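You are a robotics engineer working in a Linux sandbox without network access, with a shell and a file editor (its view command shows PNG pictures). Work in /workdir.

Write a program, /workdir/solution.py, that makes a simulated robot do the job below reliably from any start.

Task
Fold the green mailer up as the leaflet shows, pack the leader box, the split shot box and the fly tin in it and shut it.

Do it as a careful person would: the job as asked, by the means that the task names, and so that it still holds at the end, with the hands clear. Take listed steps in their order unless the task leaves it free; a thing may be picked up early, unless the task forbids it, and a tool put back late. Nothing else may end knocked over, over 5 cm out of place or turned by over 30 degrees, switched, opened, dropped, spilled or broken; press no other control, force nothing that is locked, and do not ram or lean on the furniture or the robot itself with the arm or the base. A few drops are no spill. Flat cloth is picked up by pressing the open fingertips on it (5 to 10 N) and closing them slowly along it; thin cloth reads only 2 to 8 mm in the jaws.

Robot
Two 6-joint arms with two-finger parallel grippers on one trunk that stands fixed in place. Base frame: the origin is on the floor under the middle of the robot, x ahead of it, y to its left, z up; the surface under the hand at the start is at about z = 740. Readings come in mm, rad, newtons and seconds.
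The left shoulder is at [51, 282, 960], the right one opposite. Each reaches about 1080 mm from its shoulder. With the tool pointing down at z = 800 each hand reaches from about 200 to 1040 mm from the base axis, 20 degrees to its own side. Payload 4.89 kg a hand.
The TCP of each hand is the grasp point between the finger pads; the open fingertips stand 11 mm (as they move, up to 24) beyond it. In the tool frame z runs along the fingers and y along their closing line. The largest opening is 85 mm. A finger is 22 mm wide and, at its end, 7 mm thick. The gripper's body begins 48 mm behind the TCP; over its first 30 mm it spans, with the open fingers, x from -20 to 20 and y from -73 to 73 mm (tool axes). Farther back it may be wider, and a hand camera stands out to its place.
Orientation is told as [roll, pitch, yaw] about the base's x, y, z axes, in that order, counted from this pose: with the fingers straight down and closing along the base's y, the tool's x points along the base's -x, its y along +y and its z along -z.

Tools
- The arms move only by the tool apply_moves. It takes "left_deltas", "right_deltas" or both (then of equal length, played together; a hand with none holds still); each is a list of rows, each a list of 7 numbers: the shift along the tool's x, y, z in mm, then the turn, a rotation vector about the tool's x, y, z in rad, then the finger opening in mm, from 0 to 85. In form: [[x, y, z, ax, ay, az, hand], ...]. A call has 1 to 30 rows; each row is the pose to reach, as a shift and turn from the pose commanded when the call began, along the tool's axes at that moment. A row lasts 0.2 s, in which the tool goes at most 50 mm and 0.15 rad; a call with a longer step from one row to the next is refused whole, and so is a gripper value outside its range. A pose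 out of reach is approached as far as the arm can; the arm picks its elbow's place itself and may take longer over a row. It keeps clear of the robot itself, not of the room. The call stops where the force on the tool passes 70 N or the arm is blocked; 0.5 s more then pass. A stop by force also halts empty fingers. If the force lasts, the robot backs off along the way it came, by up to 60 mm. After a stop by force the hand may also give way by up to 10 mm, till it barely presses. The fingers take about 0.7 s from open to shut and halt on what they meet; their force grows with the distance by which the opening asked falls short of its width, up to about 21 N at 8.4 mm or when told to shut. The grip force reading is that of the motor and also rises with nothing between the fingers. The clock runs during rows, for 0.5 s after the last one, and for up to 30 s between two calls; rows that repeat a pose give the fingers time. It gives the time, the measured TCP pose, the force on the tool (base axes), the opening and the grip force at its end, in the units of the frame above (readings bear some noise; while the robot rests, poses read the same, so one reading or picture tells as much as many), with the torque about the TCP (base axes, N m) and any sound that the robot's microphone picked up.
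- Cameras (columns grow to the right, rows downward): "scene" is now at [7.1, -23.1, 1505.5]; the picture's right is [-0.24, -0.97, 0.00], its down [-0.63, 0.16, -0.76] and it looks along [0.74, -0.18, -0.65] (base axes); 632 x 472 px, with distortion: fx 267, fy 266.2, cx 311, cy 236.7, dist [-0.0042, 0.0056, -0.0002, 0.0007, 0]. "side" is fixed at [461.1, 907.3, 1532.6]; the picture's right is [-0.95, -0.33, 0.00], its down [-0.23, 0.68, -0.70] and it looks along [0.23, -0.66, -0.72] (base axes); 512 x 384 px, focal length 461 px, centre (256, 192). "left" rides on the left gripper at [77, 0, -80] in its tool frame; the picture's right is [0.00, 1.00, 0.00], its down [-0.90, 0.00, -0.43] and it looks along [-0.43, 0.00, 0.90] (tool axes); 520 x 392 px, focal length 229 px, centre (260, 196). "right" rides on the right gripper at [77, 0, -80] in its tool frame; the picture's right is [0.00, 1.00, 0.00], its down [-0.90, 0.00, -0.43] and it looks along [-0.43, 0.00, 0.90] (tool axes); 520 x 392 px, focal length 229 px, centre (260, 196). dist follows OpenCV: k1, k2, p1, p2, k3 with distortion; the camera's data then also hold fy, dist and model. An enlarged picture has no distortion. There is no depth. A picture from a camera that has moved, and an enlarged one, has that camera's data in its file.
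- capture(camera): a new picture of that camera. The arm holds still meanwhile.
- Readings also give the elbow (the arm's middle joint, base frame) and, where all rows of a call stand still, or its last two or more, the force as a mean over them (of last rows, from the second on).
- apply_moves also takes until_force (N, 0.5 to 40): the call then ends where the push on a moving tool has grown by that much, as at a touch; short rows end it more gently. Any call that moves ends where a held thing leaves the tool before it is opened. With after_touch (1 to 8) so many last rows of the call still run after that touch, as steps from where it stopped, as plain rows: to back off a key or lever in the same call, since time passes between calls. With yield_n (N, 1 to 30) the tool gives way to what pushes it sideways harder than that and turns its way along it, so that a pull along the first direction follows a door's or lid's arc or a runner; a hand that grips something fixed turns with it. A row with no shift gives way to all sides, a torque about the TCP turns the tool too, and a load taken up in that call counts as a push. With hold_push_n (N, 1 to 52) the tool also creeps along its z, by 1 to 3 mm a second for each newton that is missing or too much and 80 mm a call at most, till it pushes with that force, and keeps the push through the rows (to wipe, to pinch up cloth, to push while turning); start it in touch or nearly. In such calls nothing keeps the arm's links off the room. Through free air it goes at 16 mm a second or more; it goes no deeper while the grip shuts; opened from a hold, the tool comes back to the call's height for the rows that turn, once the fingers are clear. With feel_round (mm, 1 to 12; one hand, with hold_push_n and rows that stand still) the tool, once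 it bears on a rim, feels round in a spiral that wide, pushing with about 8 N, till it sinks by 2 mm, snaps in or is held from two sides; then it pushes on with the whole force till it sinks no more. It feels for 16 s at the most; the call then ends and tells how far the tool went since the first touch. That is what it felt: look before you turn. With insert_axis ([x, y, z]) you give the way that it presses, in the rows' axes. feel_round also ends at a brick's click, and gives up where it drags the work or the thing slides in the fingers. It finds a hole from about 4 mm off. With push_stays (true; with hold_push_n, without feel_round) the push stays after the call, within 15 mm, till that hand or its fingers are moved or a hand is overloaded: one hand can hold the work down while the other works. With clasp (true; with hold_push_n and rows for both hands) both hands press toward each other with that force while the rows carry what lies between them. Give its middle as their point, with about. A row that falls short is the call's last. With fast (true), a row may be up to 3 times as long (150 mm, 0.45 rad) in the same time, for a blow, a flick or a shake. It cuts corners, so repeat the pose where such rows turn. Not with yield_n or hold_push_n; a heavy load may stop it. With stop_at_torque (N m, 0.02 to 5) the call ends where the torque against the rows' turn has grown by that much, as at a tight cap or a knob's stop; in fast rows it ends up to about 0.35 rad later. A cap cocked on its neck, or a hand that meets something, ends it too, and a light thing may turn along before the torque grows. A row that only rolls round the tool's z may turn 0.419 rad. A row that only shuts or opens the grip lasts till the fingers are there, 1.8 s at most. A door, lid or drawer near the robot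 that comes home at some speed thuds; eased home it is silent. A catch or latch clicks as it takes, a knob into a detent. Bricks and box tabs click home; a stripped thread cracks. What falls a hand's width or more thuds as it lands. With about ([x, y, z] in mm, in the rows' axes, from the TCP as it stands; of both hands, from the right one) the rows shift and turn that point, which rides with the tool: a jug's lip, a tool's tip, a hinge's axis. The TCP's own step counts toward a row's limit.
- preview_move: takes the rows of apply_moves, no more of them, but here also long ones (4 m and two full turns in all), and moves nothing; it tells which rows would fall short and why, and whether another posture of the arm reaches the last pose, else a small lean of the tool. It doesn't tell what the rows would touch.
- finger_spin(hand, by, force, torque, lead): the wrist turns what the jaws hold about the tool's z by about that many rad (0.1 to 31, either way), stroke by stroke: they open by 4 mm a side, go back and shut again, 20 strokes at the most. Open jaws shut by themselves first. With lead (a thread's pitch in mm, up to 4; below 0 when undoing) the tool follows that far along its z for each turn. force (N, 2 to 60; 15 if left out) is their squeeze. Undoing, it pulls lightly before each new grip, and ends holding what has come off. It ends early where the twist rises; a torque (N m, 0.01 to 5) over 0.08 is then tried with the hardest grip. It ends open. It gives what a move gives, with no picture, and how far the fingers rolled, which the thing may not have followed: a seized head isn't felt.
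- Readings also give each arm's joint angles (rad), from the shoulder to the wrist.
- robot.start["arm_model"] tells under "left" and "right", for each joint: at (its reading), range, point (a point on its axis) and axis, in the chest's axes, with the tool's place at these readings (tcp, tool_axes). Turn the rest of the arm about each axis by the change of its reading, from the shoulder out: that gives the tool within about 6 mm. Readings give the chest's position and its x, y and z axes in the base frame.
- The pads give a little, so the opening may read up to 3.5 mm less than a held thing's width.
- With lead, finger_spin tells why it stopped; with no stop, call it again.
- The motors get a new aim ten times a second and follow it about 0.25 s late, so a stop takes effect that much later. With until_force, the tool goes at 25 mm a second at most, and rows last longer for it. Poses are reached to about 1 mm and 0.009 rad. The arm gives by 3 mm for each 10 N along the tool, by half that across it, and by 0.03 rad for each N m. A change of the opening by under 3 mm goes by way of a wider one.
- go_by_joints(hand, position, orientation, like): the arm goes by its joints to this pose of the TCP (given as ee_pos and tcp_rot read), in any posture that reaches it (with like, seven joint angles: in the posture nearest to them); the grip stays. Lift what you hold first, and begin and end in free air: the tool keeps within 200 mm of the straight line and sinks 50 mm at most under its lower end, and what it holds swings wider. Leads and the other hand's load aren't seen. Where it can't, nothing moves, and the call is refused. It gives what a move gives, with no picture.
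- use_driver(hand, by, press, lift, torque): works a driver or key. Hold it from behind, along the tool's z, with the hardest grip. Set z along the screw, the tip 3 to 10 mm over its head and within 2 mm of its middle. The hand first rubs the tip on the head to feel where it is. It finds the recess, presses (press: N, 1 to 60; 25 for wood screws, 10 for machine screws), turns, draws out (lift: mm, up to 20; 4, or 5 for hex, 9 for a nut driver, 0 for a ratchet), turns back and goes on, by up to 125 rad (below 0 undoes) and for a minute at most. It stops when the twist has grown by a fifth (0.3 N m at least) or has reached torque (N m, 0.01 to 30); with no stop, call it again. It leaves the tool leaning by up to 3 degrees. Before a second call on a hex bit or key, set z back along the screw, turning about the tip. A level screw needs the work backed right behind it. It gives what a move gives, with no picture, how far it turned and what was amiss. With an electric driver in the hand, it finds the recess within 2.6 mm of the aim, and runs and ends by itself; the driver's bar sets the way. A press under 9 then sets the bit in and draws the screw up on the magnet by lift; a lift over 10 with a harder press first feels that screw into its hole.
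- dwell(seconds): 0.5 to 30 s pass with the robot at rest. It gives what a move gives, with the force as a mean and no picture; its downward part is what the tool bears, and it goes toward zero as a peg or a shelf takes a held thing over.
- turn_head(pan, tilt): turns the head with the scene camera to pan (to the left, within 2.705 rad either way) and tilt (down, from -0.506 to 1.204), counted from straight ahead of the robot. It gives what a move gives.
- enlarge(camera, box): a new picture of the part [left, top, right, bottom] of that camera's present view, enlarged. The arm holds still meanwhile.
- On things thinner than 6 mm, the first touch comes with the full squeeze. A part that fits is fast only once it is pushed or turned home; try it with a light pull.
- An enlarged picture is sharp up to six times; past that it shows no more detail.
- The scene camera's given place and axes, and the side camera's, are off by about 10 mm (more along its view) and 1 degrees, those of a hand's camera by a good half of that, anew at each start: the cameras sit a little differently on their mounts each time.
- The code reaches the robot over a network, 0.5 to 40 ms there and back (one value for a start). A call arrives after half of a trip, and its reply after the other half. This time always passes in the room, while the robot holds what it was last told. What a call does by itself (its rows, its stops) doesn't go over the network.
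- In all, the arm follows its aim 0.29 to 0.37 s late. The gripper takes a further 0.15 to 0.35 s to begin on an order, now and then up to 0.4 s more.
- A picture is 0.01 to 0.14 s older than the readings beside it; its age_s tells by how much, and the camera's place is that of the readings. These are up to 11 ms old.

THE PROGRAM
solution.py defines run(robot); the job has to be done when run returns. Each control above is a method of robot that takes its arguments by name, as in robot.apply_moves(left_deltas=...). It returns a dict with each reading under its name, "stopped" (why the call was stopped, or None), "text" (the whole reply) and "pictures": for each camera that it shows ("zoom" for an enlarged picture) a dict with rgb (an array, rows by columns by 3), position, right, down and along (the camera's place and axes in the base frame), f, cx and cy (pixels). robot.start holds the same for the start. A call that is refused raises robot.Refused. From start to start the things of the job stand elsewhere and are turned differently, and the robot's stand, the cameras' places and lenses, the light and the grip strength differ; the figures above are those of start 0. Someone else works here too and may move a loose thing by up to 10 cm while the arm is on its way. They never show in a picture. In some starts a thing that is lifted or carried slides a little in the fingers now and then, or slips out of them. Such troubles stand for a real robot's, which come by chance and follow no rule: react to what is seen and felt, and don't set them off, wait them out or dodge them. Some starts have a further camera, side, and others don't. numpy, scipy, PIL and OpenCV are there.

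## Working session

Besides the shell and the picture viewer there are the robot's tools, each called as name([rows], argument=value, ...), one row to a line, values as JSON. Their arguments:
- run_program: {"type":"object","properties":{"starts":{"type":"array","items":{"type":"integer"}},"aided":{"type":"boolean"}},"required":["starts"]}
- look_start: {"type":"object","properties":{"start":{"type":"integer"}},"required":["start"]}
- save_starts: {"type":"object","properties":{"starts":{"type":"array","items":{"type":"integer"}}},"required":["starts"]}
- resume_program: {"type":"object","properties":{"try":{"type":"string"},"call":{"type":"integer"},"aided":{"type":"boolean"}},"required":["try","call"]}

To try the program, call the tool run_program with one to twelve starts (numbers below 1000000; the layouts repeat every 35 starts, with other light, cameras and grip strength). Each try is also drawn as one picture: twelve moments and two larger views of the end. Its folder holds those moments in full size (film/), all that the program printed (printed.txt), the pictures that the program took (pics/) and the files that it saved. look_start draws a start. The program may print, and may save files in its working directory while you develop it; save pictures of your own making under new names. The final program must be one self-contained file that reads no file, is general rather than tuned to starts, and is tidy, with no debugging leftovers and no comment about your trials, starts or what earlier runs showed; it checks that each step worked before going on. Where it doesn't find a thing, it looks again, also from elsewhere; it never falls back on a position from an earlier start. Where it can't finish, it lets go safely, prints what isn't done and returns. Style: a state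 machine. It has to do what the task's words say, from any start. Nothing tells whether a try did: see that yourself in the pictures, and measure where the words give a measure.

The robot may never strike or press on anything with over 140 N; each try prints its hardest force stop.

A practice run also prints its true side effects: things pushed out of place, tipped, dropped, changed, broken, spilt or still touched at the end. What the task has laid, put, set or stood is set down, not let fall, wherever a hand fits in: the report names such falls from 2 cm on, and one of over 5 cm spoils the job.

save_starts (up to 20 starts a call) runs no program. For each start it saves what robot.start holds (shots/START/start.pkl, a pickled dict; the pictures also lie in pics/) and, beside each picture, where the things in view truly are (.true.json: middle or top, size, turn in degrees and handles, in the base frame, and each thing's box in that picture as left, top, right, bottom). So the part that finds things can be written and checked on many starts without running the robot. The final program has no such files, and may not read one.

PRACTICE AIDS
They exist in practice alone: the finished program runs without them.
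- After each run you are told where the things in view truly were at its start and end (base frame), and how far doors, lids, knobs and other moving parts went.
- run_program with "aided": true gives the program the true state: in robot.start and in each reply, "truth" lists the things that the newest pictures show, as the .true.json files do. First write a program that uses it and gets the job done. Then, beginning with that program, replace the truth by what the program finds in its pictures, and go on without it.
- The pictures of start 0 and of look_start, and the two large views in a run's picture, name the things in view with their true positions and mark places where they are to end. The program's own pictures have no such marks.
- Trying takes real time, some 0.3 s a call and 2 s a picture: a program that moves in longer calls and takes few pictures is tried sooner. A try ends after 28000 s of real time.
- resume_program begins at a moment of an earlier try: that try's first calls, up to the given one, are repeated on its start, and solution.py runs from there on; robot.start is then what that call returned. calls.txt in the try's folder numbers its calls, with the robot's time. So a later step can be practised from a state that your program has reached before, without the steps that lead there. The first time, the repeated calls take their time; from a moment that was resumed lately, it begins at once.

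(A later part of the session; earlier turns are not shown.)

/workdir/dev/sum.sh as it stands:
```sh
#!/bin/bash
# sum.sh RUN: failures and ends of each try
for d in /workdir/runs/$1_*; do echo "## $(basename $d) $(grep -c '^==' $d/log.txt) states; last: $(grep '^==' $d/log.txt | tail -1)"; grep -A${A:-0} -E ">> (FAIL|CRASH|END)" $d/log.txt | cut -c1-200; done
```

run_program(starts=[37,73,75,77,79,80,84,87,89,102], aided=true)

```text
start 37: the program ran to its end; ended at 879 s after 370 calls; force stops 0; side effects: none; picture: runs/042_start37/film.png
truly, at the start (base frame, mm): green mailer middle [805.0, -32.0, 741.0], turned 80.0 degrees; leader box middle [713.0, -408.0, 748.0], turned -128.0 degrees; green mailer inside top [801.0, -32.0, 743.0], turned 80.0 degrees; split shot box middle [834.0, -323.0, 748.0], turned 2.0 degrees; fly tin middle [583.0, 183.0, 749.0], turned 17.0 degrees; green mailer left lid wing middle [624.0, -113.0, 741.0], turned to 0.0 degrees (shut 90.0, open 0.0); green mailer left inner wall middle [770.0, -228.0, 741.0], turned to -0.0 degrees (shut 90.0, open 0.0); green mailer left back ear middle [704.0, -134.0, 741.0], turned to 0.0 degrees (shut 90.0, open 0.0); green mailer left wall top middle [776.0, -195.0, 741.0], turned to -0.0 degrees (shut 90.0, open 0.0); green mailer right lid wing middle [662.0, 104.0, 741.0], turned to 0.0 degrees (shut 90.0, open 0.0); green mailer left outer wall middle [782.0, -161.0, 741.0], turned to -0.0 degrees (shut 90.0, open 0.0); green mailer tuck flap middle [566.0, 9.0, 741.0], turned to -0.0 degrees (shut 90.0, open 0.0); green mailer lid middle [642.0, -4.0, 741.0], turned to -0.0 degrees (shut 90.0, open 0.0); green mailer right back ear middle [744.0, 97.0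, 741.0], turned to 0.0 degrees (shut 90.0, open 0.0); green mailer back wall middle [723.0, -18.0, 741.0], turned to -0.0 degrees (shut 90.0, open 0.0); green mailer left front ear middle [865.0, -162.0, 741.0], turned to -0.0 degrees (shut 90.0, open 0.0)
truly, at the end (base frame, mm): green mailer middle [660.0, 1.0, 741.0], turned -87.0 degrees; leader box middle [667.0, -47.0, 751.0], turned 4.0 degrees; green mailer inside top [664.0, 1.0, 743.0], turned -87.0 degrees; split shot box middle [651.0, -2.0, 751.0], turned 4.0 degrees; fly tin middle [675.0, 54.0, 752.0], turned 0.0 degrees
truly, parts that move: green mailer left lid wing turns from 90 (shut) to 0 (open) degrees: 0 at the start, 0 to 167.5 on the way, 98.9 at the end; green mailer left inner wall turns from 90 (shut) to 0 (open) degrees: -0 at the start, -0.1 to 109.3 on the way, 89.1 at the end; green mailer left back ear turns from 90 (shut) to 0 (open) degrees: 0 at the start, -10 to 152.1 on the way, 89.5 at the end; green mailer left wall top turns from 90 (shut) to 0 (open) degrees: -0 at the start, -3.4 to 92.5 on the way, 90.2 at the end; green mailer right lid wing turns from 90 (shut) to 0 (open) degrees: 0 at the start, 0 to 159.8 on the way, 94.2 at the end; green mailer left outer wall turns from 90 (shut) to 0 (open) degrees: -0 at the start, -0 to 92.2 on the way, 89.6 at the end; green mailer tuck flap turns from 90 (shut) to 0 (open) degrees: -0 at the start, -0.3 to 111.1 on the way, 88.1 at the end; green mailer lid turns from 90 (shut) to 0 (open) degrees: -0 at the start, -3.4 to 91.4 on the way, 91.4 at the end
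The mailer is folded, packed and shut.

start 73: the program ran to its end; ended at 885 s after 386 calls; force stops 0; side effects: none; picture: runs/042_start73/film.png
truly, at the start (base frame, mm): green mailer middle [753.0, -4.0, 741.0], turned 141.0 degrees; leader box middle [664.0, -339.0, 748.0], turned 14.0 degrees; green mailer inside top [751.0, -7.0, 743.0], turned 141.0 degrees; split shot box middle [820.0, -250.0, 748.0], turned -170.0 degrees; fly tin middle [723.0, 216.0, 749.0], turned -39.0 degrees; green mailer tuck flap middle [599.0, -191.0, 741.0], turned to -0.0 degrees (shut 90.0, open 0.0); green mailer right front ear middle [715.0, 134.0, 741.0], turned to -0.0 degrees (shut 90.0, open 0.0); green mailer right inner wall middle [600.0, 122.0, 741.0], turned to -0.0 degrees (shut 90.0, open 0.0); green mailer right wall top middle [626.0, 101.0, 741.0], turned to -0.0 degrees (shut 90.0, open 0.0); green mailer lid middle [649.0, -131.0, 741.0], turned to -0.0 degrees (shut 90.0, open 0.0); green mailer right outer wall middle [653.0, 79.0, 741.0], turned to -0.0 degrees (shut 90.0, open 0.0); green mailer left lid wing middle [734.0, -201.0, 741.0], turned to 0.0 degrees (shut 90.0, open 0.0); green mailer right lid wing middle [564.0, -61.0, 741.0], turned to 0.0 degrees (shut 90.0, open 0.0); green mailer front wall middle [806.0, 60.0, 741.0], turned to 0.0 degrees (shut 90.0, open 0.0); green mailer right back ear middle [611.0, 8.0, 741.0], turned to 0.0 degrees (shut 90.0, open 0.0); green mailer back wall middle [701.0, -68.0, 741.0], turned to -0.0 degrees (shut 90.0, open 0.0)
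truly, at the end (base frame, mm): green mailer middle [659.0, 1.0, 741.0], turned -90.0 degrees; leader box middle [664.0, -47.0, 751.0], turned 1.0 degrees; green mailer inside top [663.0, 1.0, 743.0], turned -90.0 degrees; split shot box middle [651.0, 2.0, 751.0], turned -179.0 degrees; fly tin middle [676.0, 51.0, 752.0], turned -64.0 degrees
truly, parts that move: green mailer tuck flap turns from 90 (shut) to 0 (open) degrees: -0 at the start, -0 to 114.8 on the way, 88.2 at the end; green mailer right front ear turns from 90 (shut) to 0 (open) degrees: -0 at the start, -23.1 to 150.7 on the way, 89.6 at the end; green mailer right inner wall turns from 90 (shut) to 0 (open) degrees: -0 at the start, -0.2 to 108.8 on the way, 87 at the end; green mailer right wall top turns from 90 (shut) to 0 (open) degrees: -0 at the start, -2.9 to 97.1 on the way, 92.3 at the end; green mailer lid turns from 90 (shut) to 0 (open) degrees: -0 at the start, -3 to 91.4 on the way, 91.2 at the end; green mailer right outer wall turns from 90 (shut) to 0 (open) degrees: -0 at the start, -0.1 to 90.5 on the way, 89.6 at the end; green mailer left lid wing turns from 90 (shut) to 0 (open) degrees: 0 at the start, -1.5 to 159.3 on the way, 94.1 at the end; green mailer right lid wing turns from 90 (shut) to 0 (open) degrees: 0 at the start, 0 to 164.1 on the way, 96.1 at the end
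The mailer is folded, packed and shut.

start 75: the program ran to its end; ended at 876 s after 385 calls; force stops 0; side effects: none; picture: runs/042_start75/film.png
truly, at the start (base frame, mm): green mailer middle [765.0, -19.0, 741.0], turned -124.0 degrees; leader box middle [616.0, -345.0, 748.0], turned -46.0 degrees; green mailer inside top [768.0, -21.0, 743.0], turned -124.0 degrees; split shot box middle [894.0, -396.0, 748.0], turned 38.0 degrees; fly tin middle [668.0, 283.0, 749.0], turned -165.0 degrees; green mailer front wall middle [697.0, 28.0, 741.0], turned to 0.0 degrees (shut 90.0, open 0.0); green mailer left front ear middle [764.0, 124.0, 741.0], turned to -0.0 degrees (shut 90.0, open 0.0); green mailer right front ear middle [632.0, -70.0, 741.0], turned to -0.0 degrees (shut 90.0, open 0.0); green mailer right inner wall middle [653.0, -183.0, 741.0], turned to -0.0 degrees (shut 90.0, open 0.0); green mailer right wall top middle [673.0, -155.0, 741.0], turned to -0.0 degrees (shut 90.0, open 0.0); green mailer right back ear middle [767.0, -162.0, 741.0], turned to 0.0 degrees (shut 90.0, open 0.0); green mailer left outer wall middle [838.0, 89.0, 741.0], turned to -0.0 degrees (shut 90.0, open 0.0); green mailer right outer wall middle [692.0, -126.0, 741.0], turned to -0.0 degrees (shut 90.0, open 0.0); green mailer right lid wing middle [839.0, -202.0, 741.0], turned to 0.0 degrees (shut 90.0, open 0.0); green mailer left wall top middle [858.0, 118.0, 741.0], turned to -0.0 degrees (shut 90.0, open 0.0); green mailer left inner wall middle [877.0, 146.0, 741.0], turned to -0.0 degrees (shut 90.0, open 0.0)
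truly, at the end (base frame, mm): green mailer middle [660.0, 5.0, 741.0], turned -90.0 degrees; green mailer inside top [664.0, 5.0, 743.0], turned -90.0 degrees; split shot box middle [652.0, 6.0, 751.0], turned -1.0 degrees; fly tin middle [677.0, 56.0, 752.0], turned 168.0 degrees
truly, parts that move: green mailer front wall turns from 90 (shut) to 0 (open) degrees: 0 at the start, 0 to 145.2 on the way, 84.3 at the end; green mailer left front ear turns from 90 (shut) to 0 (open) degrees: -0 at the start, -24.2 to 153.2 on the way, 89.4 at the end; green mailer right front ear turns from 90 (shut) to 0 (open) degrees: -0 at the start, -24.2 to 151 on the way, 89.4 at the end; green mailer right inner wall turns from 90 (shut) to 0 (open) degrees: -0 at the start, -0.2 to 110.2 on the way, 87.4 at the end; green mailer right wall top turns from 90 (shut) to 0 (open) degrees: -0 at the start, -2.9 to 96.5 on the way, 92 at the end; green mailer right back ear turns from 90 (shut) to 0 (open) degrees: 0 at the start, -23.6 to 148.4 on the way, 89.5 at the end; green mailer left outer wall turns from 90 (shut) to 0 (open) degrees: -0 at the start, -0 to 91.7 on the way, 89.6 at the end; green mailer right outer wall turns from 90 (shut) to 0 (open) degrees: -0 at the start, -0.1 to 90.5 on the way, 89.6 at the end
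Could not lock the left side: the left outer wall stays at 51 degrees.
The mailer is folded, packed and shut.

start 77: the program ran to its end; ended at 844 s after 369 calls; force stops 0; side effects: none; picture: runs/042_start77/film.png
truly, at the start (base frame, mm): green mailer middle [819.0, -82.0, 741.0], turned 146.0 degrees; leader box middle [709.0, -433.0, 748.0], turned -52.0 degrees; green mailer inside top [817.0, -85.0, 743.0], turned 146.0 degrees; split shot box middle [891.0, -367.0, 748.0], turned 75.0 degrees; fly tin middle [674.0, 174.0, 749.0], turned 63.0 degrees; green mailer right inner wall middle [655.0, 30.0, 741.0], turned to -0.0 degrees (shut 90.0, open 0.0); green mailer right wall top middle [683.0, 11.0, 741.0], turned to -0.0 degrees (shut 90.0, open 0.0); green mailer right outer wall middle [712.0, -9.0, 741.0], turned to -0.0 degrees (shut 90.0, open 0.0); green mailer right back ear middle [676.0, -83.0, 741.0], turned to 0.0 degrees (shut 90.0, open 0.0); green mailer right front ear middle [768.0, 52.0, 741.0], turned to -0.0 degrees (shut 90.0, open 0.0); green mailer right lid wing middle [636.0, -156.0, 741.0], turned to 0.0 degrees (shut 90.0, open 0.0); green mailer tuck flap middle [683.0, -282.0, 741.0], turned to -0.0 degrees (shut 90.0, open 0.0); green mailer lid middle [727.0, -218.0, 741.0], turned to -0.0 degrees (shut 90.0, open 0.0); green mailer back wall middle [773.0, -151.0, 741.0], turned to -0.0 degrees (shut 90.0, open 0.0); green mailer front wall middle [866.0, -14.0, 741.0], turned to 0.0 degrees (shut 90.0, open 0.0)
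truly, at the end (base frame, mm): green mailer middle [697.0, 6.0, 741.0], turned -92.0 degrees; leader box middle [700.0, -43.0, 751.0], turned -2.0 degrees; green mailer inside top [701.0, 6.0, 743.0], turned -92.0 degrees; split shot box middle [689.0, 6.0, 751.0], turned 178.0 degrees; fly tin middle [714.0, 57.0, 752.0], turned 41.0 degrees
truly, parts that move: green mailer right inner wall turns from 90 (shut) to 0 (open) degrees: -0 at the start, -0.1 to 109.5 on the way, 86.9 at the end; green mailer right wall top turns from 90 (shut) to 0 (open) degrees: -0 at the start, -2.9 to 97.1 on the way, 92.5 at the end; green mailer right outer wall turns from 90 (shut) to 0 (open) degrees: -0 at the start, -0.1 to 90.5 on the way, 89.6 at the end; green mailer right back ear turns from 90 (shut) to 0 (open) degrees: 0 at the start, -23.9 to 148.9 on the way, 89.5 at the end; green mailer right front ear turns from 90 (shut) to 0 (open) degrees: -0 at the start, -21.7 to 154.5 on the way, 89.6 at the end; green mailer right lid wing turns from 90 (shut) to 0 (open) degrees: 0 at the start, 0 to 162 on the way, 95.4 at the end; green mailer tuck flap turns from 90 (shut) to 0 (open) degrees: -0 at the start, -0.4 to 113.1 on the way, 88.1 at the end; green mailer lid turns from 90 (shut) to 0 (open) degrees: -0 at the start, -3.3 to 91.4 on the way, 91.4 at the end
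The mailer is folded, packed and shut.

start 79: the program ran to its end; ended at 866 s after 386 calls; force stops 1, the hardest at 70 N; side effects: none; picture: runs/042_start79/film.png
truly, at the start (base frame, mm): green mailer middle [746.0, -3.0, 741.0], turned -92.0 degrees; leader box middle [547.0, -224.0, 748.0], turned 116.0 degrees; green mailer inside top [750.0, -3.0, 743.0], turned -92.0 degrees; split shot box middle [800.0, -311.0, 748.0], turned 157.0 degrees; fly tin middle [534.0, 261.0, 749.0], turned 149.0 degrees; green mailer left front ear middle [669.0, 118.0, 741.0], turned to -0.0 degrees (shut 90.0, open 0.0); green mailer right inner wall middle [739.0, -201.0, 741.0], turned to -0.0 degrees (shut 90.0, open 0.0); green mailer right front ear middle [661.0, -117.0, 741.0], turned to -0.0 degrees (shut 90.0, open 0.0); green mailer right wall top middle [741.0, -167.0, 741.0], turned to -0.0 degrees (shut 90.0, open 0.0); green mailer front wall middle [664.0, 0.0, 741.0], turned to 0.0 degrees (shut 90.0, open 0.0); green mailer left wall top middle [752.0, 162.0, 741.0], turned to -0.0 degrees (shut 90.0, open 0.0); green mailer left inner wall middle [753.0, 196.0, 741.0], turned to -0.0 degrees (shut 90.0, open 0.0); green mailer left outer wall middle [751.0, 127.0, 741.0], turned to -0.0 degrees (shut 90.0, open 0.0); green mailer right outer wall middle [742.0, -133.0, 741.0], turned to -0.0 degrees (shut 90.0, open 0.0); green mailer right back ear middle [824.0, -123.0, 741.0], turned to 0.0 degrees (shut 90.0, open 0.0); green mailer left back ear middle [832.0, 112.0, 741.0], turned to 0.0 degrees (shut 90.0, open 0.0)
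truly, at the end (base frame, mm): green mailer middle [659.0, 20.0, 741.0], turned -90.0 degrees; leader box middle [665.0, -27.0, 751.0], turned -179.0 degrees; green mailer inside top [663.0, 20.0, 743.0], turned -90.0 degrees; split shot box middle [651.0, 21.0, 751.0], turned -179.0 degrees; fly tin middle [677.0, 72.0, 752.0], turned 117.0 degrees
truly, parts that move: green mailer left front ear turns from 90 (shut) to 0 (open) degrees: -0 at the start, -22.8 to 153 on the way, 89.4 at the end; green mailer right inner wall turns from 90 (shut) to 0 (open) degrees: -0 at the start, -0.2 to 109.5 on the way, 88.3 at the end; green mailer right front ear turns from 90 (shut) to 0 (open) degrees: -0 at the start, -22.8 to 154.4 on the way, 89.4 at the end; green mailer right wall top turns from 90 (shut) to 0 (open) degrees: -0 at the start, -3.2 to 94.2 on the way, 91 at the end; green mailer front wall turns from 90 (shut) to 0 (open) degrees: 0 at the start, 0 to 144.7 on the way, 84.3 at the end; green mailer left wall top turns from 90 (shut) to 0 (open) degrees: -0 at the start, -3.7 to 92.5 on the way, 90.6 at the end; green mailer left inner wall turns from 90 (shut) to 0 (open) degrees: -0 at the start, -0.2 to 107 on the way, 88.8 at the end; green mailer left outer wall turns from 90 (shut) to 0 (open) degrees: -0 at the start, -0 to 92.1 on the way, 89.6 at the end
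Could not raise the front wall: a hand was held up on its way.
The mailer is folded, packed and shut.

start 80: the program ran to its end; ended at 835 s after 361 calls; force stops 0; side effects: none; picture: runs/042_start80/film.png
truly, at the start (base frame, mm): green mailer middle [653.0, -237.0, 741.0], turned -43.0 degrees; leader box middle [485.0, -360.0, 748.0], turned 27.0 degrees; green mailer inside top [656.0, -234.0, 743.0], turned -43.0 degrees; split shot box middle [600.0, -468.0, 748.0], turned 31.0 degrees; fly tin middle [537.0, 67.0, 749.0], turned 178.0 degrees; green mailer left lid wing middle [683.0, -41.0, 741.0], turned to 0.0 degrees (shut 90.0, open 0.0); green mailer left back ear middle [621.0, -97.0, 741.0], turned to 0.0 degrees (shut 90.0, open 0.0); green mailer lid middle [764.0, -115.0, 741.0], turned to -0.0 degrees (shut 90.0, open 0.0); green mailer left wall top middle [531.0, -125.0, 741.0], turned to -0.0 degrees (shut 90.0, open 0.0); green mailer left inner wall middle [506.0, -102.0, 741.0], turned to -0.0 degrees (shut 90.0, open 0.0); green mailer left outer wall middle [557.0, -149.0, 741.0], turned to -0.0 degrees (shut 90.0, open 0.0); green mailer tuck flap middle [817.0, -58.0, 741.0], turned to -0.0 degrees (shut 90.0, open 0.0); green mailer back wall middle [709.0, -175.0, 741.0], turned to -0.0 degrees (shut 90.0, open 0.0); green mailer left front ear middle [511.0, -217.0, 741.0], turned to -0.0 degrees (shut 90.0, open 0.0); green mailer right lid wing middle [845.0, -190.0, 741.0], turned to 0.0 degrees (shut 90.0, open 0.0); green mailer right back ear middle [795.0, -256.0, 741.0], turned to 0.0 degrees (shut 90.0, open 0.0)
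truly, at the end (base frame, mm): green mailer middle [565.0, -1.0, 741.0], turned -88.0 degrees; leader box middle [567.0, -49.0, 751.0], turned 2.0 degrees; green mailer inside top [569.0, 0.0, 743.0], turned -88.0 degrees; split shot box middle [557.0, 0.0, 751.0], turned 3.0 degrees; fly tin middle [574.0, 57.0, 752.0], turned 180.0 degrees; green mailer left wall top middle [562.0, 95.0, 804.0], turned to 91.0 degrees (shut 90.0, open 0.0); green mailer right wall top middle [568.0, -96.0, 804.0], turned to 92.4 degrees (shut 90.0, open 0.0)
truly, parts that move: green mailer left lid wing turns from 90 (shut) to 0 (open) degrees: 0 at the start, -1.4 to 163.9 on the way, 132.6 at the end; green mailer left back ear turns from 90 (shut) to 0 (open) degrees: 0 at the start, -10.6 to 150.4 on the way, 89.5 at the end; green mailer lid turns from 90 (shut) to 0 (open) degrees: -0 at the start, -3.2 to 91.4 on the way, 91.3 at the end; green mailer left wall top turns from 90 (shut) to 0 (open) degrees: -0 at the start, -3.5 to 93.1 on the way, 91 at the end; green mailer left inner wall turns from 90 (shut) to 0 (open) degrees: -0 at the start, -0.2 to 105.8 on the way, 88.3 at the end; green mailer left outer wall turns from 90 (shut) to 0 (open) degrees: -0 at the start, -0.1 to 92.3 on the way, 89.6 at the end; green mailer tuck flap turns from 90 (shut) to 0 (open) degrees: -0 at the start, -0.5 to 116.1 on the way, 88.2 at the end; green mailer back wall turns from 90 (shut) to 0 (open) degrees: -0 at the start, -0 to 146.4 on the way, 91.2 at the end
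The mailer is folded, packed and shut.

start 84: the program ran to its end; ended at 921 s after 415 calls; force stops 0; side effects: none; picture: runs/042_start84/film.png
truly, at the start (base frame, mm): green mailer middle [564.0, -38.0, 741.0], turned -91.0 degrees; leader box middle [702.0, -238.0, 748.0], turned -26.0 degrees; green mailer inside top [568.0, -38.0, 743.0], turned -91.0 degrees; split shot box middle [647.0, -340.0, 748.0], turned 49.0 degrees; fly tin middle [546.0, 331.0, 749.0], turned 174.0 degrees; green mailer right inner wall middle [562.0, -237.0, 741.0], turned to -0.0 degrees (shut 90.0, open 0.0); green mailer right wall top middle [562.0, -203.0, 741.0], turned to -0.0 degrees (shut 90.0, open 0.0); green mailer right outer wall middle [563.0, -168.0, 741.0], turned to -0.0 degrees (shut 90.0, open 0.0); green mailer left wall top middle [567.0, 127.0, 741.0], turned to -0.0 degrees (shut 90.0, open 0.0); green mailer left inner wall middle [567.0, 161.0, 741.0], turned to -0.0 degrees (shut 90.0, open 0.0); green mailer left outer wall middle [566.0, 92.0, 741.0], turned to -0.0 degrees (shut 90.0, open 0.0); green mailer right back ear middle [644.0, -157.0, 741.0], turned to 0.0 degrees (shut 90.0, open 0.0); green mailer left front ear middle [484.0, 81.0, 741.0], turned to -0.0 degrees (shut 90.0, open 0.0); green mailer left back ear middle [648.0, 79.0, 741.0], turned to 0.0 degrees (shut 90.0, open 0.0); green mailer right front ear middle [481.0, -154.0, 741.0], turned to -0.0 degrees (shut 90.0, open 0.0); green mailer right lid wing middle [727.0, -150.0, 741.0], turned to 0.0 degrees (shut 90.0, open 0.0)
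truly, at the end (base frame, mm): green mailer middle [628.0, -4.0, 741.0], turned -91.0 degrees; leader box middle [630.0, -53.0, 751.0], turned -1.0 degrees; green mailer inside top [632.0, -4.0, 743.0], turned -91.0 degrees; split shot box middle [620.0, -4.0, 751.0], turned -1.0 degrees; fly tin middle [648.0, 47.0, 752.0], turned 150.0 degrees
truly, parts that move: green mailer right inner wall turns from 90 (shut) to 0 (open) degrees: -0 at the start, -0.2 to 109.2 on the way, 86.5 at the end; green mailer right wall top turns from 90 (shut) to 0 (open) degrees: -0 at the start, -2.4 to 97.9 on the way, 92.8 at the end; green mailer right outer wall turns from 90 (shut) to 0 (open) degrees: -0 at the start, -0.1 to 90.6 on the way, 89.6 at the end; green mailer left wall top turns from 90 (shut) to 0 (open) degrees: -0 at the start, -2.2 to 93.9 on the way, 90.3 at the end; green mailer left inner wall turns from 90 (shut) to 0 (open) degrees: -0 at the start, -0.3 to 110.9 on the way, 89 at the end; green mailer left outer wall turns from 90 (shut) to 0 (open) degrees: -0 at the start, -0 to 91.8 on the way, 89.6 at the end; green mailer right back ear turns from 90 (shut) to 0 (open) degrees: 0 at the start, -24.4 to 151.1 on the way, 89.5 at the end; green mailer left front ear turns from 90 (shut) to 0 (open) degrees: -0 at the start, -24.6 to 152.4 on the way, 89.4 at the end
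Could not lock the left side: the tab has not clicked into its slot.
Could not lock the left side: the tab has not clicked into its slot.
The mailer is folded, packed and shut.

start 87: the program ran to its end; ended at 843 s after 374 calls; force stops 0; side effects: none; picture: runs/042_start87/film.png
truly, at the start (base frame, mm): green mailer middle [772.0, 68.0, 741.0], turned -140.0 degrees; leader box middle [672.0, -310.0, 748.0], turned 75.0 degrees; green mailer inside top [775.0, 65.0, 743.0], turned -140.0 degrees; split shot box middle [706.0, -165.0, 748.0], turned -58.0 degrees; fly tin middle [710.0, 320.0, 749.0], turned -179.0 degrees; green mailer left front ear middle [811.0, 206.0, 741.0], turned to -0.0 degrees (shut 90.0, open 0.0); green mailer front wall middle [720.0, 132.0, 741.0], turned to 0.0 degrees (shut 90.0, open 0.0); green mailer right inner wall middle [620.0, -59.0, 741.0], turned to -0.0 degrees (shut 90.0, open 0.0); green mailer right wall top middle [646.0, -38.0, 741.0], turned to -0.0 degrees (shut 90.0, open 0.0); green mailer left outer wall middle [872.0, 151.0, 741.0], turned to -0.0 degrees (shut 90.0, open 0.0); green mailer left wall top middle [899.0, 173.0, 741.0], turned to -0.0 degrees (shut 90.0, open 0.0); green mailer right outer wall middle [673.0, -15.0, 741.0], turned to -0.0 degrees (shut 90.0, open 0.0); green mailer right front ear middle [630.0, 55.0, 741.0], turned to -0.0 degrees (shut 90.0, open 0.0); green mailer left inner wall middle [925.0, 195.0, 741.0], turned to -0.0 degrees (shut 90.0, open 0.0); green mailer right back ear middle [734.0, -70.0, 741.0], turned to 0.0 degrees (shut 90.0, open 0.0); green mailer right lid wing middle [793.0, -129.0, 741.0], turned to 0.0 degrees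 (shut 90.0, open 0.0)
truly, at the end (base frame, mm): green mailer middle [655.0, 0.0, 741.0], turned -88.0 degrees; leader box middle [660.0, -50.0, 751.0], turned -178.0 degrees; green mailer inside top [659.0, 0.0, 743.0], turned -88.0 degrees; split shot box middle [647.0, 0.0, 751.0], turned 2.0 degrees; fly tin middle [673.0, 53.0, 752.0], turned 171.0 degrees
truly, parts that move: green mailer left front ear turns from 90 (shut) to 0 (open) degrees: -0 at the start, -24.2 to 149.5 on the way, 89.4 at the end; green mailer front wall turns from 90 (shut) to 0 (open) degrees: 0 at the start, 0 to 145.2 on the way, 84.5 at the end; green mailer right inner wall turns from 90 (shut) to 0 (open) degrees: -0 at the start, -0.1 to 107.2 on the way, 86.7 at the end; green mailer right wall top turns from 90 (shut) to 0 (open) degrees: -0 at the start, -2.5 to 96.3 on the way, 92.6 at the end; green mailer left outer wall turns from 90 (shut) to 0 (open) degrees: -0 at the start, -0.1 to 91.7 on the way, 89.6 at the end; green mailer left wall top turns from 90 (shut) to 0 (open) degrees: -0 at the start, -1 to 93.1 on the way, 90 at the end; green mailer right outer wall turns from 90 (shut) to 0 (open) degrees: -0 at the start, -0.1 to 90.6 on the way, 89.6 at the end; green mailer right front ear turns from 90 (shut) to 0 (open) degrees: -0 at the start, -24.2 to 149.3 on the way, 89.4 at the end
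The mailer is folded, packed and shut.

start 89: the program ran to its end; ended at 908 s after 398 calls; force stops 0; side effects: none; picture: runs/042_start89/film.png
truly, at the start (base frame, mm): green mailer middle [777.0, -72.0, 741.0], turned -58.0 degrees; leader box middle [756.0, -331.0, 748.0], turned 151.0 degrees; green mailer inside top [780.0, -70.0, 743.0], turned -58.0 degrees; split shot box middle [655.0, -242.0, 748.0], turned -103.0 degrees; fly tin middle [861.0, 244.0, 749.0], turned -161.0 degrees; green mailer left inner wall middle [670.0, 96.0, 741.0], turned to -0.0 degrees (shut 90.0, open 0.0); green mailer left wall top middle [688.0, 67.0, 741.0], turned to -0.0 degrees (shut 90.0, open 0.0); green mailer left front ear middle [645.0, -17.0, 741.0], turned to -0.0 degrees (shut 90.0, open 0.0); green mailer left outer wall middle [707.0, 37.0, 741.0], turned to -0.0 degrees (shut 90.0, open 0.0); green mailer left back ear middle [783.0, 71.0, 741.0], turned to 0.0 degrees (shut 90.0, open 0.0); green mailer front wall middle [707.0, -117.0, 741.0], turned to 0.0 degrees (shut 90.0, open 0.0); green mailer left lid wing middle [856.0, 109.0, 741.0], turned to 0.0 degrees (shut 90.0, open 0.0); green mailer back wall middle [847.0, -27.0, 741.0], turned to -0.0 degrees (shut 90.0, open 0.0); green mailer right front ear middle [771.0, -215.0, 741.0], turned to -0.0 degrees (shut 90.0, open 0.0); green mailer lid middle [916.0, 16.0, 741.0], turned to -0.0 degrees (shut 90.0, open 0.0)
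truly, at the end (base frame, mm): green mailer middle [701.0, 3.0, 741.0], turned -86.0 degrees; leader box middle [707.0, -45.0, 751.0], turned -176.0 degrees; green mailer inside top [705.0, 3.0, 743.0], turned -86.0 degrees; split shot box middle [692.0, 3.0, 751.0], turned -175.0 degrees; fly tin middle [715.0, 57.0, 752.0], turned 171.0 degrees
truly, parts that move: green mailer left inner wall turns from 90 (shut) to 0 (open) degrees: -0 at the start, -0.2 to 109.8 on the way, 89.8 at the end; green mailer left wall top turns from 90 (shut) to 0 (open) degrees: -0 at the start, -3.1 to 93.5 on the way, 89.6 at the end; green mailer left front ear turns from 90 (shut) to 0 (open) degrees: -0 at the start, -23.1 to 154.2 on the way, 89.4 at the end; green mailer left outer wall turns from 90 (shut) to 0 (open) degrees: -0 at the start, -0.1 to 91 on the way, 89.6 at the end; green mailer left back ear turns from 90 (shut) to 0 (open) degrees: 0 at the start, -9.4 to 152.7 on the way, 89.4 at the end; green mailer front wall turns from 90 (shut) to 0 (open) degrees: 0 at the start, 0 to 144.7 on the way, 84.5 at the end; green mailer left lid wing turns from 90 (shut) to 0 (open) degrees: 0 at the start, -1.5 to 165 on the way, 97 at the end; green mailer back wall turns from 90 (shut) to 0 (open) degrees: -0 at the start, -0 to 145.8 on the way, 91.2 at the end
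Could not pack the split shot box: the split shot box is not in the fingers.
The mailer is folded, packed and shut.

start 102: the program ran to its end; ended at 878 s after 382 calls; force stops 1, the hardest at 70 N; side effects: none; picture: runs/042_start102/film.png
truly, at the start (base frame, mm): green mailer middle [546.0, -46.0, 741.0], turned -65.0 degrees; leader box middle [558.0, -376.0, 748.0], turned -11.0 degrees; green mailer inside top [550.0, -44.0, 743.0], turned -65.0 degrees; split shot box middle [760.0, -236.0, 748.0], turned -4.0 degrees; fly tin middle [776.0, 227.0, 749.0], turned -67.0 degrees; green mailer left lid wing middle [650.0, 123.0, 741.0], turned to 0.0 degrees (shut 90.0, open 0.0); green mailer left back ear middle [571.0, 95.0, 741.0], turned to 0.0 degrees (shut 90.0, open 0.0); green mailer left wall top middle [478.0, 104.0, 741.0], turned to -0.0 degrees (shut 90.0, open 0.0); green mailer left outer wall middle [492.0, 73.0, 741.0], turned to -0.0 degrees (shut 90.0, open 0.0); green mailer left inner wall middle [463.0, 135.0, 741.0], turned to -0.0 degrees (shut 90.0, open 0.0); green mailer lid middle [696.0, 23.0, 741.0], turned to -0.0 degrees (shut 90.0, open 0.0); green mailer back wall middle [622.0, -11.0, 741.0], turned to -0.0 degrees (shut 90.0, open 0.0); green mailer tuck flap middle [766.0, 56.0, 741.0], turned to -0.0 degrees (shut 90.0, open 0.0); green mailer right inner wall middle [629.0, -226.0, 741.0], turned to -0.0 degrees (shut 90.0, open 0.0); green mailer right front ear middle [521.0, -186.0, 741.0], turned to -0.0 degrees (shut 90.0, open 0.0); green mailer right wall top middle [615.0, -195.0, 741.0], turned to -0.0 degrees (shut 90.0, open 0.0)
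truly, at the end (base frame, mm): green mailer middle [629.0, -36.0, 741.0], turned -88.0 degrees; leader box middle [635.0, -87.0, 751.0], turned 2.0 degrees; green mailer inside top [633.0, -36.0, 743.0], turned -88.0 degrees; split shot box middle [621.0, -36.0, 751.0], turned 2.0 degrees; fly tin middle [647.0, 16.0, 752.0], turned -88.0 degrees; green mailer right wall top middle [632.0, -131.0, 804.0], turned to 93.0 degrees (shut 90.0, open 0.0)
truly, parts that move: green mailer left lid wing turns from 90 (shut) to 0 (open) degrees: 0 at the start, 0 to 162.6 on the way, 95.7 at the end; green mailer left back ear turns from 90 (shut) to 0 (open) degrees: 0 at the start, -10.1 to 151.9 on the way, 89.5 at the end; green mailer left wall top turns from 90 (shut) to 0 (open) degrees: -0 at the start, -1.6 to 93.3 on the way, 90.2 at the end; green mailer left outer wall turns from 90 (shut) to 0 (open) degrees: -0 at the start, -0 to 90.8 on the way, 89.6 at the end; green mailer left inner wall turns from 90 (shut) to 0 (open) degrees: -0 at the start, -0.2 to 109.2 on the way, 89.1 at the end; green mailer lid turns from 90 (shut) to 0 (open) degrees: -0 at the start, -3.4 to 91.4 on the way, 91.4 at the end; green mailer back wall turns from 90 (shut) to 0 (open) degrees: -0 at the start, -0 to 146.1 on the way, 91.2 at the end; green mailer tuck flap turns from 90 (shut) to 0 (open) degrees: -0 at the start, -0.5 to 115.2 on the way, 88.1 at the end
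Could not slide the blank into place: a hand was held up on its way.
The mailer is folded, packed and shut.
```

```bash
cd /workdir; dev/sum.sh 042
```

```text
## 042_start102 30 states; last: == take the hands away call 381
>> FAIL slide the blank into place : a hand was held up on its way
--
>> END 878.0
## 042_start37 28 states; last: == take the hands away call 369
>> END 879.1
## 042_start73 30 states; last: == take the hands away call 385
>> END 885.3
## 042_start75 27 states; last: == take the hands away call 384
>> FAIL lock the left side : the left outer wall stays at 51 degrees
--
>> END 875.7
## 042_start77 28 states; last: == take the hands away call 368
>> END 844.1
## 042_start79 30 states; last: == take the hands away call 385
>> FAIL raise the front wall : a hand was held up on its way
--
>> END 866.3
## 042_start80 26 states; last: == take the hands away call 360
>> END 835.5
## 042_start84 28 states; last: == take the hands away call 414
>> FAIL lock the left side : the tab has not clicked into its slot
--
>> FAIL lock the left side : the tab has not clicked into its slot
--
>> END 920.8
## 042_start87 28 states; last: == take the hands away call 373
>> END 843.4
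## 042_start89 29 states; last: == take the hands away call 397
>> FAIL pack the split shot box : the split shot box is not in the fingers
--
>> END 908.0
```

```bash
cd /workdir && ls && wc -l dev/p*.py && cat dev/p1_core.py
```

```text
dev
dump.py
mont.py
my
pics
runs
shots
solution.py
start0
  282 dev/p1_core.py
  380 dev/p2_eyes.py
  147 dev/p3_bench.py
  759 dev/p4_job.py
 1568 total
"""Folds the green mailer, packs three things in it and shuts it.

The mailer's frame has its origin on the table under the middle of the base panel,
u to the mailer's right, v toward its lid and z up. Lengths are mm, angles degrees.
"""
import re
from collections import Counter, namedtuple
from contextlib import suppress

import cv2
import numpy as np
from scipy.spatial.transform import Rotation

X, Y, Z = np.eye(3)
HANDS = ("left", "right")
HAND = {-1: "left", 1: "right"}
SIDE = {"left": -1, "right": 1}
TOOL_DOWN = np.diag([-1.0, 1.0, -1.0])
TABLE_Z = 740.0


class Failure(Exception):
    """A step that cannot be brought off."""


# ---------------------------------------------------------------- geometry

def vec(*values):
    return np.array(values, float)


def unit(a):
    a = np.asarray(a, float)
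    return a / np.linalg.norm(a)


def cos_sin(degrees):
    return np.cos(np.radians(degrees)), np.sin(np.radians(degrees))


def turn(axis, degrees):
    return cv2.Rodrigues(unit(axis) * np.radians(degrees))[0]


def frame(rotation=np.eye(3), origin=(0, 0, 0)):
    f = np.eye(4)
    f[:3, :3], f[:3, 3] = rotation, origin
    return f


def carry(f, points):
    return np.asarray(points, float) @ f[:3, :3].T + f[:3, 3]


def table_frame(x, y, yaw):
    return frame(turn(Z, yaw), (x, y, TABLE_Z))


def wrapped(degrees, period=360):
    return (degrees + period / 2) % period - period / 2


def lack(value, wanted):
    return np.maximum(0, wanted - value)


def widened(points, margin):
    return np.vstack([np.reshape(points, (-1, 3)) + (i * margin, j * margin, 0) for i in (-1, 1) for j in (-1, 1)])


def steps(start, end, size):
    """Evenly spaced values after start, up to and with end."""
    return np.linspace(start, end, max(1, int(np.ceil(abs(end - start) / size))) + 1)[1:]


# ---------------------------------------------------------------- the mailer

CARD = 3.0
Panel = namedtuple("Panel", "parent hinge outward length outline")


def build_panels():
    """The blank as it lies flat: each panel's crease, reach from it and outline."""
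    def whole(half):
        return half + [(-u, v) for u, v in half[::-1]]

    def flip(points, su, sv):
        return [(su * u, sv * v) for u, v in points]

    wall = [(94.8, 51.6), (94.8, 114.0)]
    notch = [(10.7, 114.0), (9.2, 108.7), (5.3, 104.8), (1.0, 103.5)]
    ear = [(94.8, 54.6), (137, 55.3), (141, 59.3), (141, 96), (116.4, 110.6), (94.8, 112)]
    wing = [(87.1, 117.4), (99, 119.7), (112, 125.8), (129, 140.6), (141, 159), (141, 188), (87.1, 207.5)]
    flap = [(82.5, 214), (82.5, 248), (80.8, 256.5), (76, 264), (68.5, 268.8), (60, 270.5)]
    table = {"base": (None, (0, 0), (0, 1), 0, whole([(98.2, -51.6), (98.2, 51.6)])),
             "front wall": ("base", (0, -51.6), (0, -1), 62.4, flip(whole(wall + notch), 1, -1)),
             "back wall": ("base", (0, 51.6), (0, 1), 62.8, whole(wall)),
             "lid": ("back wall", (0, 114.4), (0, 1), 99.6, whole([(87.1, 114.4), (87.1, 214)])),
             "tuck flap": ("lid", (0, 214), (0, 1), 56.5, whole(flap))}
    for s, side in HAND.items():
        out = (s, 0)
        for name, parent, u0, u1, v0, v1 in (("outer wall", "base", 98.2, 161.2, 52.7, 52.7),
                                             ("wall top", side + " outer wall", 161.2, 168.1, 48.3, 48),
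                                             ("inner wall", side + " wall top", 168.1, 228.7, 48, 45.6)):
            outline = flip([(u0, -v0), (u1, -v1), (u1, v1), (u0, v0)], s, 1)
            table[f"{side} {name}"] = (parent, (s * u0, 0), out, u1 - u0, outline)
        table[side + " front ear"] = ("front wall", (s * 94.8, -78), out, 46.2, flip(ear, s, -1))
        table[side + " back ear"] = ("back wall", (s * 94.8, 78), out, 46.2, flip(ear, s, 1))
        table[side + " lid wing"] = ("lid", (s * 87.1, 173), out, 53.9, flip(wing, s, 1))
    return {name: Panel(parent, vec(*hinge, CARD / 2), vec(*out, 0), length, np.array(outline, float))
            for name, (parent, hinge, out, length, outline) in table.items()}


PANELS = build_panels()

# Size, then how each thing is laid down: its middle, the side of the finger held higher, its height in the fingers.
Thing = namedtuple("Thing", "length width height berth high_side grip")
THINGS = {"leader box": Thing(75, 52, 17, (49.5, 3), 1, 3),
          "fly tin": Thing(52, 52, 18, (-52.5, 17), -1, 3),
          "split shot box": Thing(60, 40, 17, (1.5, -9), 1, 5.5)}


def panel_frames(angles):
    """For each panel, the frame that takes its flat points to where they are when folded so."""
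    frames = {"base": np.eye(4)}
    for name, panel in PANELS.items():
        if panel.parent:
            rotation = turn(np.cross(panel.outward, Z), angles.get(name, 0.0))
            frames[name] = frames[panel.parent] @ frame(rotation, panel.hinge - rotation @ panel.hinge)
    return frames


# ---------------------------------------------------------------- the hands

Pose = namedtuple("Pose", "tip axes gap")
PAD_HALF_WIDTH, PAD_THICKNESS = 11.0, 7.0


def tip_length(gap):
    return np.interp(gap, [0, 20, 40, 60, 72, 85], [23.8, 24.1, 22.3, 18.8, 15.5, 10.8])


def aim(wrist, camera):
    """Tool axes with the wrist in one direction from the tips and the camera toward another."""
    z = -unit(wrist)
    x = unit(vec(*camera) - z * (z @ vec(*camera)))
    return np.column_stack([x, np.cross(z, x), z])


def tip_corners(axes, gap=0.0):
    """The outer corners of the fingertips, from the middle between them."""
    return np.array([axes @ (i * PAD_HALF_WIDTH, j * (gap / 2 + PAD_THICKNESS), 0)
                     for i in (-1, 1) for j in (-1, 1)])


def reach_toward(axes, direction, gap=0.0):
    return (tip_corners(axes, gap) @ direction).max()


def finger_points(gap):
    """Points along the fingers' edges, in tool axes from the middle between the tips."""
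    pad = [(11, 0, 37), (11, 0, 0), (11, 7, 0), (11, 7, 37), (19, 7, 42), (19, 7, 60)]
    back = [(7, 7, 3), (7, 13, 14), (7, 13, 35), (13, 23, 44), (13, 32, 51)]
    edge = np.vstack([np.linspace(a, b, 16) for line in (pad, back) for a, b in zip(line, line[1:])])
    return np.vstack([(edge + gap / 2 * Y) * (i, j, -1) for i in (-1, 1) for j in (-1, 1)])


def within(outline, points):
    """Which of the points lie inside the outline."""
    a, b = outline, np.roll(outline, -1, axis=0)
    x, y = points[:, :1], points[:, 1:2]
    crosses = (a[:, 1] > y) != (b[:, 1] > y)
    beyond = ((b[:, 0] - a[:, 0]) * (y - a[:, 1]) > (x - a[:, 0]) * (b[:, 1] - a[:, 1])) == (b[:, 1] > a[:, 1])
    return (crosses & beyond).sum(axis=1) % 2 == 1


def touching(angles, name, spot, axes, gap=0.0):
    """The pose in which the fingers just touch a panel's outer face, the tips at a spot of the blank."""
    f = panel_frames(angles)[name]
    local = f[:3, :3].T @ axes
    corners = tip_corners(local, gap)
    weights = np.exp(corners[:, 2] / 2)
    tip = vec(*spot, 0) - weights @ corners / weights.sum()
    points = tip + finger_points(gap) @ local.T
    tip[2] -= points[within(PANELS[name].outline, points), 2].max()
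    return Pose(carry(f, tip), axes, gap)


def placed(f, pose):
    return Pose(carry(f, pose.tip), f[:3, :3] @ pose.axes, pose.gap)


def shifted(pose, by=(0, 0, 0), gap=None):
    return Pose(pose.tip + vec(*by), pose.axes, pose.gap if gap is None else gap)


def pressing(pose, force):
    """Where to aim so that the springy arm, held up at this pose, exerts that force."""
    along = pose.axes[:, 2]
    return shifted(pose, 0.23 * vec(*force) + 0.25 * along * (along @ vec(*force)))


class Hands:
    """Moves the fingertips along poses given in the base frame."""
    ROWS = 30

    def __init__(self, robot):
        self.robot, self.reading = robot, robot.start
        self.clicks = 0
        self.aimed = {}
        for hand in HANDS:
            self.adopt(hand, min(self.gap(hand), 85.0))

    def gap(self, hand):
        return self.reading[hand + "_finger_gap"]

    def force(self, hand):
        return vec(*self.reading[hand + "_ft_force"])

    def tool(self, hand):
        axes = Rotation.from_euler("xyz", self.reading[hand + "_tcp_rot"]).as_matrix() @ TOOL_DOWN
        return frame(axes, self.reading[hand + "_ee_pos"])

    def measured(self, hand, gap=None):
        gap = self.gap(hand) if gap is None else gap
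        return placed(self.tool(hand), Pose(tip_length(gap) * Z, np.eye(3), gap))

    def adopt(self, hand, gap):
        self.aimed[hand] = self.measured(hand, gap)

    def note(self, reading):
        self.reading = reading
        self.clicks += "click" in reading["text"]

    def wait(self, seconds):
        self.note(self.robot.dwell(seconds=seconds))

    def move(self, paths, step=45.0, spin=0.14):
        """Plays one list of poses for each hand given, in step. Tells whether they ran through."""
        rows, hiccups = self.interpolate(paths, step, spin), 0
        while any(rows.values()):
            batch = {hand: poses[:self.ROWS] for hand, poses in rows.items()}
            self.note(self.robot.apply_moves(**{hand + "_deltas": [self.delta(self.aimed[hand], pose) for pose in poses]
                                                for hand, poses in batch.items()}))
            stop = self.reading["stopped"] or ""
            if not stop and "short by" not in self.reading["text"]:
                self.aimed.update({hand: poses[-1] for hand, poses in batch.items()})
                rows = {hand: poses[self.ROWS:] for hand, poses in rows.items()}
                continue
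            # A stop makes both hands go slack where they are, also one that was holding the work down.
            number = re.search(r"row (\d+)", stop)
            reached = int(number.group(1)) if number else self.ROWS
            rows = {hand: rows[hand][min(len(rows[hand]), reached) - 1:] if hand in rows else [self.aimed[hand]]
                    for hand in (HANDS if stop else rows)}
            for hand, poses in rows.items():
                self.adopt(hand, poses[0].gap)
            hiccups += 1
            if "held thing" not in stop or hiccups > 6:
                return False
            rows = self.interpolate(rows, step, spin)
        return True

    def interpolate(self, paths, step, spin):
        rows = {hand: [self.aimed[hand]] for hand in paths}
        for i in range(max(map(len, paths.values()))):
            legs = {}
            for hand, path in paths.items():
                a, b = rows[hand][-1], path[min(i, len(path) - 1)]
                legs[hand] = a, b, Rotation.from_matrix(a.axes.T @ b.axes).as_rotvec()
            count = max(max(np.linalg.norm(self.delta(a, b)[:3]) / step, np.linalg.norm(twist) / spin, 1)
                        for a, b, twist in legs.values())
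            for hand, (a, b, twist) in legs.items():
                rows[hand] += [Pose(a.tip + t * (b.tip - a.tip) + (1 - t) * (tip_length(b.gap) - tip_length(a.gap)) * a.axes[:, 2],
                                    a.axes @ cv2.Rodrigues(twist * t)[0], b.gap) for t in steps(0, 1, 1.0001 / count)]
        return {hand: poses[1:] for hand, poses in rows.items()}

    @staticmethod
    def delta(start, end):
        a, b = (pose.tip - tip_length(pose.gap) * pose.axes[:, 2] for pose in (start, end))
        twist = Rotation.from_matrix(start.axes.T @ end.axes).as_rotvec()
        return [float(value) for value in (*start.axes.T @ (b - a), *twist, end.gap)]
```

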